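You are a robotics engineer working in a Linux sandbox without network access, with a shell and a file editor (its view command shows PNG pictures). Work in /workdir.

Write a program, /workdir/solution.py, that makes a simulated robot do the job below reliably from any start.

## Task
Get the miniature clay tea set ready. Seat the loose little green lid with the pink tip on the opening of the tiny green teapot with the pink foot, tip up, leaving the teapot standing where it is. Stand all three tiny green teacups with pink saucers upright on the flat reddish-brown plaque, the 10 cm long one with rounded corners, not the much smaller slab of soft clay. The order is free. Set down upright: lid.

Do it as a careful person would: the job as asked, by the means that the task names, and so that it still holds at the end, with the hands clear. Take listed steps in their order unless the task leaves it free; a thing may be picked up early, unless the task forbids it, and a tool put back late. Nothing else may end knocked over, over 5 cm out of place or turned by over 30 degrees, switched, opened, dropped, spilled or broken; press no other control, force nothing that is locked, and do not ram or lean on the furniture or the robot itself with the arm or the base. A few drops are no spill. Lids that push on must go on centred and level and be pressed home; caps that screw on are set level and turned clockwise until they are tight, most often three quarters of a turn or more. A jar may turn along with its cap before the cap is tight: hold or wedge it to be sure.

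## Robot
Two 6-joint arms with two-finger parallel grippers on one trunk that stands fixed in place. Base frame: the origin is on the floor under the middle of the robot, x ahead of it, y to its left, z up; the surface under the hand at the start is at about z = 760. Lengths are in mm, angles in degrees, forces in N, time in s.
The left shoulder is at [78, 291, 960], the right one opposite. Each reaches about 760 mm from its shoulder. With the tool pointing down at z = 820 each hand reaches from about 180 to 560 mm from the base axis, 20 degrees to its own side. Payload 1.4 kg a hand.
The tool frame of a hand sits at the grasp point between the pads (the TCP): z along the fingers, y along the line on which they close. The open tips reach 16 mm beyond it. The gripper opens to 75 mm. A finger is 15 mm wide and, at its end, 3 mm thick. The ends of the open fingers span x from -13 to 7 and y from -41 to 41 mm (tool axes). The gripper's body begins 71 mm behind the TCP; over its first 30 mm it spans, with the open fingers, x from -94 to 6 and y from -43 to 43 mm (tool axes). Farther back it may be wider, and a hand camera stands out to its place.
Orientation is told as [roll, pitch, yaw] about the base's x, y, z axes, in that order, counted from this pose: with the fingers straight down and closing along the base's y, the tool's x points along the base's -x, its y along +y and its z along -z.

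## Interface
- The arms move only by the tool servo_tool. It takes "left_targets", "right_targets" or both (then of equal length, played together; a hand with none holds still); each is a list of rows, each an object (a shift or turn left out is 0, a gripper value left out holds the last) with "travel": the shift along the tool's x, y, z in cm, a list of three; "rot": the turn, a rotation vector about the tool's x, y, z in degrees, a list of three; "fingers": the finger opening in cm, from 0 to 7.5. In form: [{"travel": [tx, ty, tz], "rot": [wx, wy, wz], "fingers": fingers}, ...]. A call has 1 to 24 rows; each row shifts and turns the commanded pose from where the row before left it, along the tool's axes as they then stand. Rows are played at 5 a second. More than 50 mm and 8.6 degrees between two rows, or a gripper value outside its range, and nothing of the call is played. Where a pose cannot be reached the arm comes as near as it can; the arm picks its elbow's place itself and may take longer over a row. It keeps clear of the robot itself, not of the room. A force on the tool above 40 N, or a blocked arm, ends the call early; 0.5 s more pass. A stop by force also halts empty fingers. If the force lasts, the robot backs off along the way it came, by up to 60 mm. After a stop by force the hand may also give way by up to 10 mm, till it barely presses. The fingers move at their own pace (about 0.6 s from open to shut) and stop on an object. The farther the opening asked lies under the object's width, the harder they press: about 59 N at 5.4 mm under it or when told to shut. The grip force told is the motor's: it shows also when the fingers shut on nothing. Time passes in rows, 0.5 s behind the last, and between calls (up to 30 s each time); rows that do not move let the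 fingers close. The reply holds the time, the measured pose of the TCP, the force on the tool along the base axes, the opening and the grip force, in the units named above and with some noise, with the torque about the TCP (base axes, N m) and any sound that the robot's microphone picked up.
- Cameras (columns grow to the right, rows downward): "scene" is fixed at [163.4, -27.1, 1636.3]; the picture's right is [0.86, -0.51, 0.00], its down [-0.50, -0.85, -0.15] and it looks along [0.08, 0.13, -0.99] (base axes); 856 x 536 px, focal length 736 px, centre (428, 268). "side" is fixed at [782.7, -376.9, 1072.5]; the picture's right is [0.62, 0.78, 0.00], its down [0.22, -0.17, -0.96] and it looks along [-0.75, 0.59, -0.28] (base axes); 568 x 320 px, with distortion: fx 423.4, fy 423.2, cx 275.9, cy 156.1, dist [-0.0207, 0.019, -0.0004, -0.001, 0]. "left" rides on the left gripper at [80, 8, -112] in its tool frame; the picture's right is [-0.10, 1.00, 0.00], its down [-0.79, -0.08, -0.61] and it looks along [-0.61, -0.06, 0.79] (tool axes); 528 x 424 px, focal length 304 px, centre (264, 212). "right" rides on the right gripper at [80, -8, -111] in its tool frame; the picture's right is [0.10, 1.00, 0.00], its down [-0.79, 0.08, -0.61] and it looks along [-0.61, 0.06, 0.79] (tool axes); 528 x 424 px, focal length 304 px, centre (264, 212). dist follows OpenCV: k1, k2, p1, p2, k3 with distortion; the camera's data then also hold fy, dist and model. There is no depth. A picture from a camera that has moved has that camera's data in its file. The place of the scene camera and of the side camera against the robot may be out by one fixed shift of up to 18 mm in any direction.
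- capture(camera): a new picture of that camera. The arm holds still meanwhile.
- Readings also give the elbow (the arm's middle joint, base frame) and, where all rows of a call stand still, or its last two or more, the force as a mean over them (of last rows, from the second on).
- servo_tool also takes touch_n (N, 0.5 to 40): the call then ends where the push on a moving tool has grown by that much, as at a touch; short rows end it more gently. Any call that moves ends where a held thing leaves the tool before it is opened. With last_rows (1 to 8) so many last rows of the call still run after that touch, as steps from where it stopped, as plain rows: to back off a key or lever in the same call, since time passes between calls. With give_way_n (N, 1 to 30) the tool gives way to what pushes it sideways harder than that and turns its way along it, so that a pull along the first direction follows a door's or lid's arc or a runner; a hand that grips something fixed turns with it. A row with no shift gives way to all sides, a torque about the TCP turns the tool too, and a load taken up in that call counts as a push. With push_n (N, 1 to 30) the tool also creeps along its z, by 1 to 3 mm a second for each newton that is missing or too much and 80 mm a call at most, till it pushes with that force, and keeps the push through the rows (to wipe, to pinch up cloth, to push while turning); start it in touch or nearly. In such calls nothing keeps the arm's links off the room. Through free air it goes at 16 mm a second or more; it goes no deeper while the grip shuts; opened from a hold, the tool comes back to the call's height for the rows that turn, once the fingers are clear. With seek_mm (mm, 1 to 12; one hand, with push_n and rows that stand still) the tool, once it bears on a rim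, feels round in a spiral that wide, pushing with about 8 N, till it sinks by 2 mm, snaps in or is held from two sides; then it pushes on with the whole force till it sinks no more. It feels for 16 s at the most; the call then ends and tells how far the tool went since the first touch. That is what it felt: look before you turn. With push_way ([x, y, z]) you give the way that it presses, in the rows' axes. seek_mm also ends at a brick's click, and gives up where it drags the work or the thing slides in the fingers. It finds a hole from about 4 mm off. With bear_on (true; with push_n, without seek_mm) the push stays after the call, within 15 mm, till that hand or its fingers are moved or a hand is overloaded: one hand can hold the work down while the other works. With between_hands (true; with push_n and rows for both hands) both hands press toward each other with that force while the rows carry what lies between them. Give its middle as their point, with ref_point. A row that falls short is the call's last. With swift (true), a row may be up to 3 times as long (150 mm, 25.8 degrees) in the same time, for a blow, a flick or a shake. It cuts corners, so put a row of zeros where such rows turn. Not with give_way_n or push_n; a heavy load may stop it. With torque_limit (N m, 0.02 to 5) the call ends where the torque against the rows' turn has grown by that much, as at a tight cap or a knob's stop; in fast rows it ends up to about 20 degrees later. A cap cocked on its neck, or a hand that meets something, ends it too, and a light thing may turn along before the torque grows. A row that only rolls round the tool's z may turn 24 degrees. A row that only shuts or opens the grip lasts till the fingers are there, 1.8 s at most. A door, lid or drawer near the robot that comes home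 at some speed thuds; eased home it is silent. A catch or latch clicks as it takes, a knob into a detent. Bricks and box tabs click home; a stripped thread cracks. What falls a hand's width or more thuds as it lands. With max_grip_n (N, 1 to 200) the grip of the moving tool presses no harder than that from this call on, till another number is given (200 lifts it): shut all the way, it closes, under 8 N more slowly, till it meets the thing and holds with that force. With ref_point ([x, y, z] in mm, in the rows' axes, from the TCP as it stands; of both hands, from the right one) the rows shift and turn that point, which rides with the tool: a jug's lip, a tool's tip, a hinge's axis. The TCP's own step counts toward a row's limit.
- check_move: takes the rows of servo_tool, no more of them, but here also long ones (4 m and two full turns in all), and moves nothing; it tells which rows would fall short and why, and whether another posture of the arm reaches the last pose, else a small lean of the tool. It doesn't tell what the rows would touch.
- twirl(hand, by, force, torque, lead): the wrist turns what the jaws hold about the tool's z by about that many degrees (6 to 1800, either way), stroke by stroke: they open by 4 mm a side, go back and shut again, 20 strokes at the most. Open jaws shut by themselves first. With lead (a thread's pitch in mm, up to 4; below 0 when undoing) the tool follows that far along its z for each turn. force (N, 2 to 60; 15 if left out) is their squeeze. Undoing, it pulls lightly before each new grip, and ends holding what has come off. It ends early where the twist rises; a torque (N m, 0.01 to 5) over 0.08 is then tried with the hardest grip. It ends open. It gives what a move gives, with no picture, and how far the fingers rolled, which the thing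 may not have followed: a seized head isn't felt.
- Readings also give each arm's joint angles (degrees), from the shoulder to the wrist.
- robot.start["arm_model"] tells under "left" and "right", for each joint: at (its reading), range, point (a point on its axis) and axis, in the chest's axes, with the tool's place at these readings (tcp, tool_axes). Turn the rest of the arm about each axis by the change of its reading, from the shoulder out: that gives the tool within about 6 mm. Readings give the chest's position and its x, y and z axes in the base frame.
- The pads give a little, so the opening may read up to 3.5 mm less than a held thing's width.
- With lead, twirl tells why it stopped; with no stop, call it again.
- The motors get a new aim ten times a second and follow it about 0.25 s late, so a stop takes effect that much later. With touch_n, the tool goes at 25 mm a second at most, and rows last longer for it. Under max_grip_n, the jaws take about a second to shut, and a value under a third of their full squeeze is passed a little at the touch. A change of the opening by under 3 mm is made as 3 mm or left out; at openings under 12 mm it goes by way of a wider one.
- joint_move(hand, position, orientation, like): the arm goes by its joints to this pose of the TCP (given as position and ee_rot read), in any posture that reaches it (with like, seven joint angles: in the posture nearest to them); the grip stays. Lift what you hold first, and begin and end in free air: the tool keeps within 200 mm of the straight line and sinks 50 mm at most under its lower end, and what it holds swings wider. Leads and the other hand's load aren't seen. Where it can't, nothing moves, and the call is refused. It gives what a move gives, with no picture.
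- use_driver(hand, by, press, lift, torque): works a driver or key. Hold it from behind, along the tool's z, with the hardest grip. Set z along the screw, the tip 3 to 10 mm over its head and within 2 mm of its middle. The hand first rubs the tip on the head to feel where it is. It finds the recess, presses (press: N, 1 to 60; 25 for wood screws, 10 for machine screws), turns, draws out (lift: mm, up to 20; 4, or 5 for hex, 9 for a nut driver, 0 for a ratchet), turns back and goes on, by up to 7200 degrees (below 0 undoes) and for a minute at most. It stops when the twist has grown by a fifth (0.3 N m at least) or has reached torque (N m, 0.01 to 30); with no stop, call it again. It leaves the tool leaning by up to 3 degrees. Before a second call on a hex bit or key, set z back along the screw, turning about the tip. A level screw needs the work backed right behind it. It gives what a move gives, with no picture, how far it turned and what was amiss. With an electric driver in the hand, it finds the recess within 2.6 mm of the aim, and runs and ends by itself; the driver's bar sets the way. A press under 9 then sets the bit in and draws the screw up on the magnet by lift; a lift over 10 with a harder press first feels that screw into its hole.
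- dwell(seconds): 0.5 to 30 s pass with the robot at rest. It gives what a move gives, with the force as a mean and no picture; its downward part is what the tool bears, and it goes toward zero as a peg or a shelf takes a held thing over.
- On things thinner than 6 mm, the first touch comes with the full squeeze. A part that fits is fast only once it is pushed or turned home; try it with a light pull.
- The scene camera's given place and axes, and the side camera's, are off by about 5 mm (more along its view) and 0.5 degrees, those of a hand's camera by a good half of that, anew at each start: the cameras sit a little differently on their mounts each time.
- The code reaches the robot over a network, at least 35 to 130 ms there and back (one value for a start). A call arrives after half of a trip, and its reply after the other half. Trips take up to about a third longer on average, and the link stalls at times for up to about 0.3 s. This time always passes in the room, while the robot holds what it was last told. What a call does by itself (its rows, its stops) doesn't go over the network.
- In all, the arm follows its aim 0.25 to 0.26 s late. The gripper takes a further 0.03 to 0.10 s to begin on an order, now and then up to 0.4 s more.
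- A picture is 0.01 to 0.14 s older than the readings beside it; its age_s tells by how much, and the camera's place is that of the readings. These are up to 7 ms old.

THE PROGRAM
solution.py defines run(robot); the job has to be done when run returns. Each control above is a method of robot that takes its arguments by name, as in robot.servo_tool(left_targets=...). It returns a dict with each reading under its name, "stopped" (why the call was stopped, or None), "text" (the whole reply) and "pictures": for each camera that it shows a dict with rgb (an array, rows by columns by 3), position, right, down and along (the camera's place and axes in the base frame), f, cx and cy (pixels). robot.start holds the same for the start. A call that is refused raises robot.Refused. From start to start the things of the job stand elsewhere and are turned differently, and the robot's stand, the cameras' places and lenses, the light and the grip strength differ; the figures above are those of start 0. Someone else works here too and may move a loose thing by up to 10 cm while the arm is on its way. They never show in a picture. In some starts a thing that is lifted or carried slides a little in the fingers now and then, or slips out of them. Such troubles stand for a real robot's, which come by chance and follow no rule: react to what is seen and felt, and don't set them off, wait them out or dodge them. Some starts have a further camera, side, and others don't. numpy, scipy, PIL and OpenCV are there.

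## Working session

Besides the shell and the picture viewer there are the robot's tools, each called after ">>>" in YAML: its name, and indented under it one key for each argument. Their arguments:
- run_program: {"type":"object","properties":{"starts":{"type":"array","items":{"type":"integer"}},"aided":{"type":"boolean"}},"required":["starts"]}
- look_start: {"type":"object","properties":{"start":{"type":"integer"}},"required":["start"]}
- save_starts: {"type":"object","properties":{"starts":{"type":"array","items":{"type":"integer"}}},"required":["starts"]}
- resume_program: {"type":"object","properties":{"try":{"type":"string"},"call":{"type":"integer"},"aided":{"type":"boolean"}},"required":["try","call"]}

Start 0 reads:
time_s: 0.0
left_position: [290.2, 164.6, 976.6]
left_ee_rot: [-0.2, 0.2, 0.0]
left_wrist_force: [-0.1, 0.0, -0.6]
left_ft_torque: [-0.02, -0.03, 0.01]
left_width: 75.0
left_grip_force: 0.0
left_joint angles: [26.1, 7.4, 0.0, 97.5, 75.2, 89.7, 26.2]
left_elbow: [108.0, 275.8, 1221.8]
right_position: [370.0, -135.1, 939.5]
right_ee_rot: [0.4, 0.0, 0.2]
right_wrist_force: [0.1, 0.5, 0.1]
right_ft_torque: [0.02, 0.02, 0.06]
right_width: 75.0
right_grip_force: 0.0
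right_joint angles: [24.8, 26.6, 0.0, 80.9, 72.3, 89.6, 24.6]
right_elbow: [185.0, -242.1, 1196.0]
chest position: [-0.2, -0.1, 960.0]
chest axes: [[1.0, -0.0002, 0.0], [0.0002, 1.0, 0.0], [0.0, 0.0, 1.0]]
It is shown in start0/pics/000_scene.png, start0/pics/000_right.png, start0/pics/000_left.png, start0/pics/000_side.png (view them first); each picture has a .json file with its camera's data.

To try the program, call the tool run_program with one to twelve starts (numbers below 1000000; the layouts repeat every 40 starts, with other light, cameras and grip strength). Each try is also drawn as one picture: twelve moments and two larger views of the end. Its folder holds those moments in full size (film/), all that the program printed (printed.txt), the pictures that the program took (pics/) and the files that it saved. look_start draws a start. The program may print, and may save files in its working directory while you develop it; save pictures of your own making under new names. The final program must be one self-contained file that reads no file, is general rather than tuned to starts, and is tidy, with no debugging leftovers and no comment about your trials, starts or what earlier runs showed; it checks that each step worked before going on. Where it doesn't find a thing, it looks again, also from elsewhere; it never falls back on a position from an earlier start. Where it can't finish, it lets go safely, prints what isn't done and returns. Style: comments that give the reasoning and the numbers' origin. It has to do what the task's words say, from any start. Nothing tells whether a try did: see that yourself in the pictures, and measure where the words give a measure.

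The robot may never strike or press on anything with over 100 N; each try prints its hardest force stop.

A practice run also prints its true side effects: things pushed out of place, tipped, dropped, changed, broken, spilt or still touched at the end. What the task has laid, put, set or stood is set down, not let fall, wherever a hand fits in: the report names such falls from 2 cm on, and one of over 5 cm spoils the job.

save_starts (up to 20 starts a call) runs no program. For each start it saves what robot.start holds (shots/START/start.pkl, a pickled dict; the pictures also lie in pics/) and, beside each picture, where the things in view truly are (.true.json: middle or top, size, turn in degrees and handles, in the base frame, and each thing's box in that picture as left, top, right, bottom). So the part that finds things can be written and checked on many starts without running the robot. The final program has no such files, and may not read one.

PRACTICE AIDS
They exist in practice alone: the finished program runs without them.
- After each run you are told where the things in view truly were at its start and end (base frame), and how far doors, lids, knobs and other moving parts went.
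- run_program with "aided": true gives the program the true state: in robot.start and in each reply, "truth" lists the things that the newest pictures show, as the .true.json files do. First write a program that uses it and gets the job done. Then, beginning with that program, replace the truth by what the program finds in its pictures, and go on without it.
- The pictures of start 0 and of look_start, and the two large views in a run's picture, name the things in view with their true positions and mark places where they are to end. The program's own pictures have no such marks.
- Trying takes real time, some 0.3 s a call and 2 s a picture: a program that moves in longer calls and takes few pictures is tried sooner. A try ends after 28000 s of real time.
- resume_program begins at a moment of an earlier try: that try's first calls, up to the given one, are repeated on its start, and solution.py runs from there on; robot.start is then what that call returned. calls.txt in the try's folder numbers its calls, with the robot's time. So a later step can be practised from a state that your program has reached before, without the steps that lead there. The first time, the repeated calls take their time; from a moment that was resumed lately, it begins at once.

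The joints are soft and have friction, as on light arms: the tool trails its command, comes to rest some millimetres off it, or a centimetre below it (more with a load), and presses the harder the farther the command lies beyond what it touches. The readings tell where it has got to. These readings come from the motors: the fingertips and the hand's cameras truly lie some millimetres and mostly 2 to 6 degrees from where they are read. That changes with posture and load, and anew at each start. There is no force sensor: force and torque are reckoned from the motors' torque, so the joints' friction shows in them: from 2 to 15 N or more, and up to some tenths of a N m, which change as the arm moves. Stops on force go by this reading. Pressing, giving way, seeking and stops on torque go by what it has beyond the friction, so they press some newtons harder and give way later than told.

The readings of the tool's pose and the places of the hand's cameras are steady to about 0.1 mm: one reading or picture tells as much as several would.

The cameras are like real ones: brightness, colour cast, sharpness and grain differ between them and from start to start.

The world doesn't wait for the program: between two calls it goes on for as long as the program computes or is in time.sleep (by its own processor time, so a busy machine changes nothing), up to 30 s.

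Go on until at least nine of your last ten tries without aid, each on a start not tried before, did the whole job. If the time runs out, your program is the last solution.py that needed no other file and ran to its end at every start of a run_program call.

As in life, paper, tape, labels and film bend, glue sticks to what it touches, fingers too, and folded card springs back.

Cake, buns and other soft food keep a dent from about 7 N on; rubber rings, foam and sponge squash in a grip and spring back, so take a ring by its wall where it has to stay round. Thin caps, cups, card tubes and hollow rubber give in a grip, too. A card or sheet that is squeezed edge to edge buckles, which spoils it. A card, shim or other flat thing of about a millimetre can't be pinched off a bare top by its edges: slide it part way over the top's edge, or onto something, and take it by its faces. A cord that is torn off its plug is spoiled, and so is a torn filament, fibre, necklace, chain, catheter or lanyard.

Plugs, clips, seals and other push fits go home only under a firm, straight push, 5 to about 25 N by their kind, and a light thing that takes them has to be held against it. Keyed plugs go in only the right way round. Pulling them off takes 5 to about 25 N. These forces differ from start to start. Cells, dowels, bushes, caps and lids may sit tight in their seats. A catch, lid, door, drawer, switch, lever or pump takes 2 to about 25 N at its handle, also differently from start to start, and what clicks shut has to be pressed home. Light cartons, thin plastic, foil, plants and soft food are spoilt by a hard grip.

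```bash
cd /workdir; ls -laR . | head -50; cat start0/pics/*.json; nproc; python3 -V; python3 -c "import cv2, scipy, numpy; print(cv2.__version__, scipy.__version__, numpy.__version__)"
```

```text
.:
total 16
drwxr-xr-x  4 agent agent 4096 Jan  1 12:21 .
drwxr-xr-x 22 root  root  4096 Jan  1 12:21 ..
drwxr-xr-x  2 agent agent 4096 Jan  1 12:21 pics
drwxr-xr-x  3 agent agent 4096 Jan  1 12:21 start0

./pics:
total 8
drwxr-xr-x 2 agent agent 4096 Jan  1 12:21 .
drwxr-xr-x 4 agent agent 4096 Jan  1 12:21 ..

./start0:
total 12
drwxr-xr-x 3 agent agent 4096 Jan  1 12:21 .
drwxr-xr-x 4 agent agent 4096 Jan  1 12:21 ..
drwxr-xr-x 2 agent agent 4096 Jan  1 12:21 pics

./start0/pics:
total 1636
drwxr-xr-x 2 agent agent   4096 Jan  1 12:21 .
drwxr-xr-x 3 agent agent   4096 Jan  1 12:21 ..
-rw-r--r-- 1 agent agent    198 Jan  1  1970 000_left.json
-rw-r--r-- 1 agent agent 350326 Jan  1  1970 000_left.png
-rw-r--r-- 1 agent agent    197 Jan  1  1970 000_right.json
-rw-r--r-- 1 agent agent 370310 Jan  1  1970 000_right.png
-rw-r--r-- 1 agent agent    193 Jan  1  1970 000_scene.json
-rw-r--r-- 1 agent agent 624220 Jan  1  1970 000_scene.png
-rw-r--r-- 1 agent agent    271 Jan  1  1970 000_side.json
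-rw-r--r-- 1 agent agent 297893 Jan  1  1970 000_side.png
{"position": [211.1, 173.5, 1088.6], "right": [0.0971, 0.9953, -0.0045], "down": [0.7909, -0.0744, 0.6074], "along": [0.6042, -0.0626, -0.7944], "f": 303.8, "cx": 264.0, "cy": 212.0, "age_s": 0.136}{"position": [289.6, -145.3, 1052.2], "right": [-0.1003, 0.9949, 0.0071], "down": [0.7882, 0.0751, 0.6108], "along": [0.6072, 0.0669, -0.7917], "f": 303.8, "cx": 264.0, "cy": 212.0, "age_s": 0.121}{"position": [163.4, -27.1, 1636.3], "right": [0.86, -0.5104, 0.0], "down": [-0.5043, -0.8497, -0.154], "along": [0.0786, 0.1324, -0.9881], "f": 736.3, "cx": 428.0, "cy": 268.0, "age_s": 0.108}{"position": [782.7, -376.9, 1072.5], "right": [0.62, 0.7846, 0.0], "down": [0.2208, -0.1745, -0.9596], "along": [-0.7529, 0.595, -0.2815], "f": 423.4, "cx": 275.9, "cy": 156.1, "fy": 423.2, "dist": [-0.0207, 0.019, -0.0004, -0.001, 0], "model": "radial", "age_s": 0.125}2
Python 3.13.15
4.12.0 1.16.1 2.3.5
```

View /workdir/start0/pics/000_scene.png

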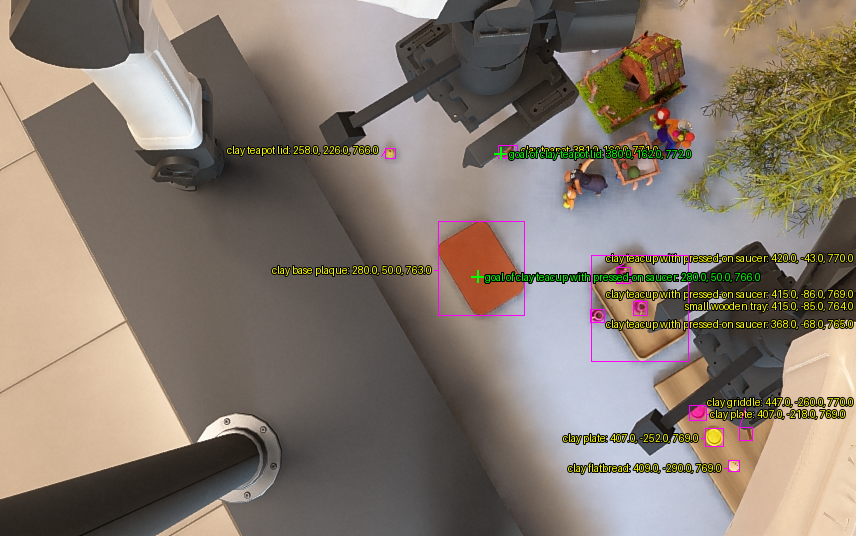

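View /workdir/start0/pics/000_right.png

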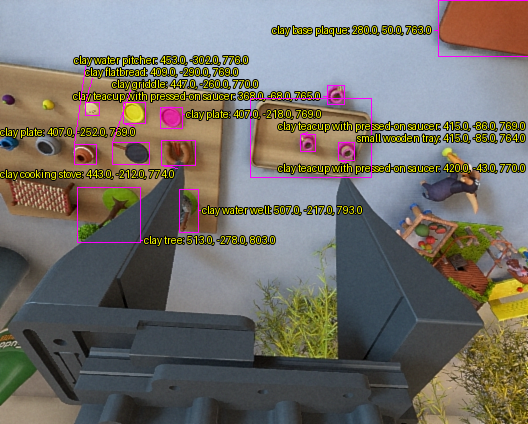

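View /workdir/start0/pics/000_left.png

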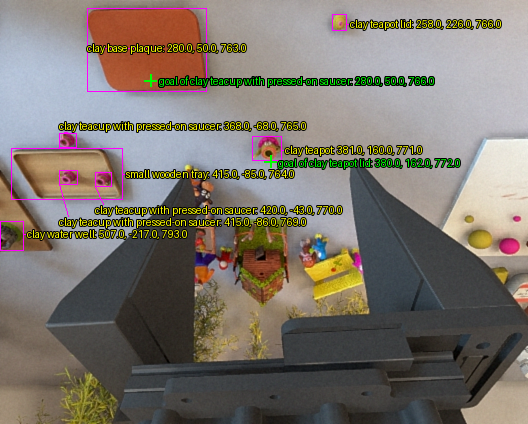

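View /workdir/start0/pics/000_side.png

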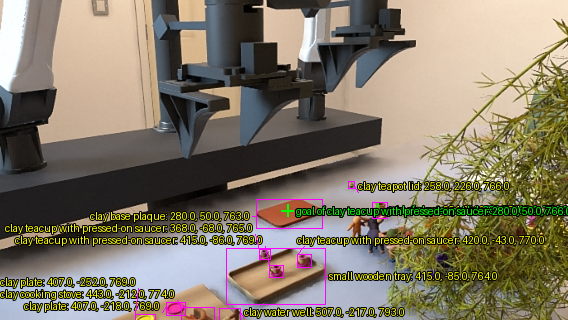

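>>> save_starts:
  starts: [0,1,2,3,4,5,6,7,8,9,10,11,12,13,14,15,16,17,18,19]

```text
shots/0: start.pkl, pics/000_scene.true.json, pics/000_right.true.json, pics/000_left.true.json, pics/000_side.true.json
shots/1: start.pkl, pics/000_scene.true.json, pics/000_right.true.json, pics/000_left.true.json, pics/000_side.true.json
shots/2: start.pkl, pics/000_scene.true.json, pics/000_right.true.json, pics/000_left.true.json, pics/000_side.true.json
shots/3: start.pkl, pics/000_scene.true.json, pics/000_right.true.json, pics/000_left.true.json, pics/000_side.true.json
shots/4: start.pkl, pics/000_scene.true.json, pics/000_right.true.json, pics/000_left.true.json, pics/000_side.true.json
shots/5: start.pkl, pics/000_scene.true.json, pics/000_right.true.json, pics/000_left.true.json, pics/000_side.true.json
shots/6: start.pkl, pics/000_scene.true.json, pics/000_right.true.json, pics/000_left.true.json, pics/000_side.true.json
shots/7: start.pkl, pics/000_scene.true.json, pics/000_right.true.json, pics/000_left.true.json, pics/000_side.true.json
shots/8: start.pkl, pics/000_scene.true.json, pics/000_right.true.json, pics/000_left.true.json, pics/000_side.true.json
shots/9: start.pkl, pics/000_scene.true.json, pics/000_right.true.json, pics/000_left.true.json, pics/000_side.true.json
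shots/10: start.pkl, pics/000_scene.true.json, pics/000_right.true.json, pics/000_left.true.json, pics/000_side.true.json
shots/11: start.pkl, pics/000_scene.true.json, pics/000_right.true.json, pics/000_left.true.json, pics/000_side.true.json
shots/12: start.pkl, pics/000_scene.true.json, pics/000_right.true.json, pics/000_left.true.json, pics/000_side.true.json
shots/13: start.pkl, pics/000_scene.true.json, pics/000_right.true.json, pics/000_left.true.json, pics/000_side.true.json
shots/14: start.pkl, pics/000_scene.true.json, pics/000_right.true.json, pics/000_left.true.json, pics/000_side.true.json
shots/15: start.pkl, pics/000_scene.true.json, pics/000_right.true.json, pics/000_left.true.json, pics/000_side.true.json
shots/16: start.pkl, pics/000_scene.true.json, pics/000_right.true.json, pics/000_left.true.json, pics/000_side.true.json
shots/17: start.pkl, pics/000_scene.true.json, pics/000_right.true.json, pics/000_left.true.json, pics/000_side.true.json
shots/18: start.pkl, pics/000_scene.true.json, pics/000_right.true.json, pics/000_left.true.json, pics/000_side.true.json
shots/19: start.pkl, pics/000_scene.true.json, pics/000_right.true.json, pics/000_left.true.json, pics/000_side.true.json
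```

>>> save_starts:
  starts: [20,21,22,23,24,25,26,27,28,29,30,31,32,33,34,35,36,37,38,39]

```text
shots/20: start.pkl, pics/000_scene.true.json, pics/000_right.true.json, pics/000_left.true.json, pics/000_side.true.json
shots/21: start.pkl, pics/000_scene.true.json, pics/000_right.true.json, pics/000_left.true.json, pics/000_side.true.json
shots/22: start.pkl, pics/000_scene.true.json, pics/000_right.true.json, pics/000_left.true.json, pics/000_side.true.json
shots/23: start.pkl, pics/000_scene.true.json, pics/000_right.true.json, pics/000_left.true.json, pics/000_side.true.json
shots/24: start.pkl, pics/000_scene.true.json, pics/000_right.true.json, pics/000_left.true.json, pics/000_side.true.json
shots/25: start.pkl, pics/000_scene.true.json, pics/000_right.true.json, pics/000_left.true.json, pics/000_side.true.json
shots/26: start.pkl, pics/000_scene.true.json, pics/000_right.true.json, pics/000_left.true.json, pics/000_side.true.json
shots/27: start.pkl, pics/000_scene.true.json, pics/000_right.true.json, pics/000_left.true.json, pics/000_side.true.json
shots/28: start.pkl, pics/000_scene.true.json, pics/000_right.true.json, pics/000_left.true.json, pics/000_side.true.json
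shots/29: start.pkl, pics/000_scene.true.json, pics/000_right.true.json, pics/000_left.true.json, pics/000_side.true.json
shots/30: start.pkl, pics/000_scene.true.json, pics/000_right.true.json, pics/000_left.true.json, pics/000_side.true.json
shots/31: start.pkl, pics/000_scene.true.json, pics/000_right.true.json, pics/000_left.true.json, pics/000_side.true.json
shots/32: start.pkl, pics/000_scene.true.json, pics/000_right.true.json, pics/000_left.true.json, pics/000_side.true.json
shots/33: start.pkl, pics/000_scene.true.json, pics/000_right.true.json, pics/000_left.true.json, pics/000_side.true.json
shots/34: start.pkl, pics/000_scene.true.json, pics/000_right.true.json, pics/000_left.true.json, pics/000_side.true.json
shots/35: start.pkl, pics/000_scene.true.json, pics/000_right.true.json, pics/000_left.true.json, pics/000_side.true.json
shots/36: start.pkl, pics/000_scene.true.json, pics/000_right.true.json, pics/000_left.true.json, pics/000_side.true.json
shots/37: start.pkl, pics/000_scene.true.json, pics/000_right.true.json, pics/000_left.true.json, pics/000_side.true.json
shots/38: start.pkl, pics/000_scene.true.json, pics/000_right.true.json, pics/000_left.true.json, pics/000_side.true.json
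shots/39: start.pkl, pics/000_scene.true.json, pics/000_right.true.json, pics/000_left.true.json, pics/000_side.true.json
```

```bash
cd /workdir; ls shots/0/pics; cat shots/0/pics/000_left.true.json; echo; python3 -c "
import pickle
d=pickle.load(open('shots/0/start.pkl','rb'))
for k,v in d.items():
    if k=='pictures':
        for c,p in v.items(): print(c,{a:(b if a!='rgb' else b.shape) for a,b in p.items()})
    else: print(k,repr(v))
"
```

```text
000_left.json
000_left.png
000_left.true.json
000_right.json
000_right.png
000_right.true.json
000_scene.json
000_scene.png
000_scene.true.json
000_side.json
000_side.png
000_side.true.json
{"time_s": 0.0, "things": [{"name": "clay teapot lid", "centre": [258.0, 226.0, 766.0], "size": [12.0, 12.0, 13.0], "yaw": 67.0, "tilt": 0, "foot_top_z": [760.0, 773.0], "box": [332, 14, 346, 30]}, {"name": "clay teapot", "centre": [381.0, 160.0, 771.0], "size": [34.0, 24.0, 23.0], "yaw": -77.0, "tilt": 0, "foot_top_z": [760.0, 783.0], "box": [252, 136, 281, 160]}, {"name": "clay teacup with pressed-on saucer", "centre": [420.0, -43.0, 770.0], "size": [18.0, 16.0, 12.0], "yaw": 47.0, "tilt": 0, "foot_top_z": [764.0, 776.0], "box": [95, 172, 111, 186]}, {"name": "clay base plaque", "top": [280.0, 50.0, 766.0], "size": [88.0, 60.0], "yaw": -90.0}, {"name": "clay teacup with pressed-on saucer", "centre": [415.0, -86.0, 769.0], "size": [17.0, 15.0, 11.0], "yaw": -128.0, "tilt": 0, "foot_top_z": [764.0, 775.0], "box": [59, 170, 77, 184]}, {"name": "clay teacup with pressed-on saucer", "centre": [368.0, -68.0, 765.0], "size": [18.0, 15.0, 10.0], "yaw": 169.0, "tilt": 0, "foot_top_z": [760.0, 770.0], "box": [59, 133, 76, 147]}, {"name": "small wooden tray", "centre": [415.0, -85.0, 764.0], "size": [110.0, 70.0, 9.0], "yaw": -90.0, "tilt": 0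, "foot_top_z": [760.0, 769.0], "box": [11, 148, 122, 199]}, {"name": "clay plate", "centre": [407.0, -218.0, 769.0], "size": [20.0, 20.0, 3.0], "yaw": -90.0, "tilt": 0, "foot_top_z": [768.0, 771.0]}, {"name": "clay cooking stove", "centre": [443.0, -212.0, 774.0], "size": [30.0, 26.0, 11.0], "yaw": -82.0, "tilt": 0, "foot_top_z": [768.0, 779.0]}, {"name": "clay plate", "centre": [407.0, -252.0, 769.0], "size": [20.0, 20.0, 3.0], "yaw": -90.0, "tilt": 0, "foot_top_z": [768.0, 771.0]}, {"name": "clay griddle", "centre": [447.0, -260.0, 770.0], "size": [35.0, 23.0, 5.0], "yaw": -110.0, "tilt": 0, "foot_top_z": [768.0, 773.0]}, {"name": "clay water well", "centre": [507.0, -217.0, 793.0], "size": [46.0, 42.0, 50.0], "yaw": -80.0, "tilt": 0, "foot_top_z": [768.0, 818.0], "box": [0, 221, 23, 250]}, {"name": "clay flatbread", "centre": [409.0, -290.0, 769.0], "size": [13.0, 11.0, 2.0], "yaw": -90.0, "tilt": 0, "foot_top_z": [768.0, 770.0]}, {"name": "clay base plaque", "centre": [280.0, 50.0, 763.0], "size": [100.0, 70.0, 6.0], "yaw": -90.0, "tilt": 0, "foot_top_z": [760.0, 766.0], "box": [87, 8, 206, 91]}, {"name": "clay tree", "centre": [513.0, -278.0, 803.0], "size": [44.0, 40.0, 70.0], "yaw": -60.0, "tilt": 0, "foot_top_z": [768.0, 838.0]}, {"name": "clay water pitcher", "centre": [453.0, -302.0, 776.0], "size": [18.0, 18.0, 17.0], "yaw": -90.0, "tilt": 0, "foot_top_z": [768.0, 785.0]}]}
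stopped None
text 'time_s: 0.0\nleft_position: [290.2, 164.6, 976.6]\nleft_ee_rot: [-0.2, 0.2, 0.0]\nleft_wrist_force: [-0.1, 0.0, -0.6]\nleft_ft_torque: [-0.02, -0.03, 0.01]\nleft_width: 75.0\nleft_grip_force: 0.0\nleft_joint angles: [26.1, 7.4, 0.0, 97.5, 75.2, 89.7, 26.2]\nleft_elbow: [108.0, 275.8, 1221.8]\nright_position: [370.0, -135.1, 939.5]\nright_ee_rot: [0.4, 0.0, 0.2]\nright_wrist_force: [0.1, 0.5, 0.1]\nright_ft_torque: [0.02, 0.02, 0.06]\nright_width: 75.0\nright_grip_force: 0.0\nright_joint angles: [24.8, 26.6, 0.0, 80.9, 72.3, 89.6, 24.6]\nright_elbow: [185.0, -242.1, 1196.0]\nchest position: [-0.2, -0.1, 960.0]\nchest axes: [[1.0, -0.0002, 0.0], [0.0002, 1.0, 0.0], [0.0, 0.0, 1.0]]'
time_s 0.0
left_position [290.2, 164.6, 976.6]
left_ee_rot [-0.2, 0.2, 0.0]
left_wrist_force [-0.1, 0.0, -0.6]
left_ft_torque [-0.02, -0.03, 0.01]
left_width 75.0
left_grip_force 0.0
left_joint angles [26.1, 7.4, 0.0, 97.5, 75.2, 89.7, 26.2]
left_elbow [108.0, 275.8, 1221.8]
right_position [370.0, -135.1, 939.5]
right_ee_rot [0.4, 0.0, 0.2]
right_wrist_force [0.1, 0.5, 0.1]
right_ft_torque [0.02, 0.02, 0.06]
right_width 75.0
right_grip_force 0.0
right_joint angles [24.8, 26.6, 0.0, 80.9, 72.3, 89.6, 24.6]
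right_elbow [185.0, -242.1, 1196.0]
chest position [-0.2, -0.1, 960.0]
chest axes [[1.0, -0.0002, 0.0], [0.0002, 1.0, 0.0], [0.0, 0.0, 1.0]]
scene {'position': array([ 163.4,  -27.1, 1636.3]), 'right': array([ 0.86  , -0.5104,  0.    ]), 'down': array([-0.5043, -0.8497, -0.154 ]), 'along': array([ 0.0786,  0.1324, -0.9881]), 'f': 736.3, 'cx': 428.0, 'cy': 268.0, 'age_s': 0.108, 'rgb': (536, 856, 3)}
right {'position': array([ 289.6, -145.3, 1052.2]), 'right': array([-0.1003,  0.9949,  0.0071]), 'down': array([0.7882, 0.0751, 0.6108]), 'along': array([ 0.6072,  0.0669, -0.7917]), 'f': 303.8, 'cx': 264.0, 'cy': 212.0, 'age_s': 0.121, 'rgb': (424, 528, 3)}
left {'position': array([ 211.1,  173.5, 1088.6]), 'right': array([ 0.0971,  0.9953, -0.0045]), 'down': array([ 0.7909, -0.0744,  0.6074]), 'along': array([ 0.6042, -0.0626, -0.7944]), 'f': 303.8, 'cx': 264.0, 'cy': 212.0, 'age_s': 0.136, 'rgb': (424, 528, 3)}
side {'position': array([ 782.7, -376.9, 1072.5]), 'right': array([0.62  , 0.7846, 0.    ]), 'down': array([ 0.2208, -0.1745, -0.9596]), 'along': array([-0.7529,  0.595 , -0.2815]), 'f': 423.4, 'cx': 275.9, 'cy': 156.1, 'fy': 423.2, 'dist': array([-0.0207,  0.019 , -0.0004, -0.001 ,  0.    ]), 'model': 'radial', 'age_s': 0.125, 'rgb': (320, 568, 3)}
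arm_model {'left': {'at': [26.14, 7.37, 0.0, 97.54, 75.17, 89.71, 26.16], 'range': [[-148.0, 173.0], [-88.0, 118.0], [0.0, 0.0], [2.0, 175.0], [-88.0, 88.0], [2.0, 178.0], [-118.0, 118.0]], 'point': [[60.0, 300.0, -40.9], [77.9, 291.2, 0.0], [77.9, 291.2, 0.0], [108.4, 276.2, 261.8], [334.8, 165.2, 256.8], [370.1, 147.8, 182.7], [334.6, 165.1, 147.5]], 'axis': [[0.0, 0.0, -1.0], [0.4405, 0.8977, 0.0], [0.0, 0.0, 0.0], [0.4405, 0.8977, 0.0], [0.4405, 0.8977, 0.0], [0.8977, -0.4405, -0.0014], [0.0034, 0.0039, 1.0]], 'slides': [False, False, False, False, False, False, False], 'tcp': [290.1, 164.6, 16.6], 'tool_axes': [[-1.0, -0.0004, 0.0034], [-0.0005, 1.0, -0.0039], [-0.0034, -0.0039, -1.0]]}, 'right': {'at': [24.82, 26.56, 0.0, 80.92, 72.32, 89.63, 24.65], 'range': [[-148.0, 173.0], [-88.0, 118.0], [0.0, 0.0], [2.0, 175.0], [-88.0, 88.0], [2.0, 178.0], [-118.0, 118.0]], 'point': [[60.0, -300.0, -40.9], [78.1, -291.6, 0.0], [78.1, -291.6, 0.0], [185.3, -242.0, 236.1], [413.7, -136.4, 219.8], [449.8, -119.7, 145.9], [414.0, -136.0, 110.5]], 'axis': [[0.0, 0.0, 1.0], [-0.4198, 0.9076, 0.0], [0.0, 0.0, 0.0], [-0.4198, 0.9076, 0.0], [-0.4198, 0.9076, 0.0], [-0.9076, -0.4198, -0.0035], [0.0005, 0.0073, -1.0]], 'slides': [False, False, False, False, False, False, False], 'tcp': [370.1, -135.2, -20.5], 'tool_axes': [[-1.0, -0.0031, -0.0005], [-0.0031, 1.0, 0.0073], [0.0005, 0.0073, -1.0]]}}
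```

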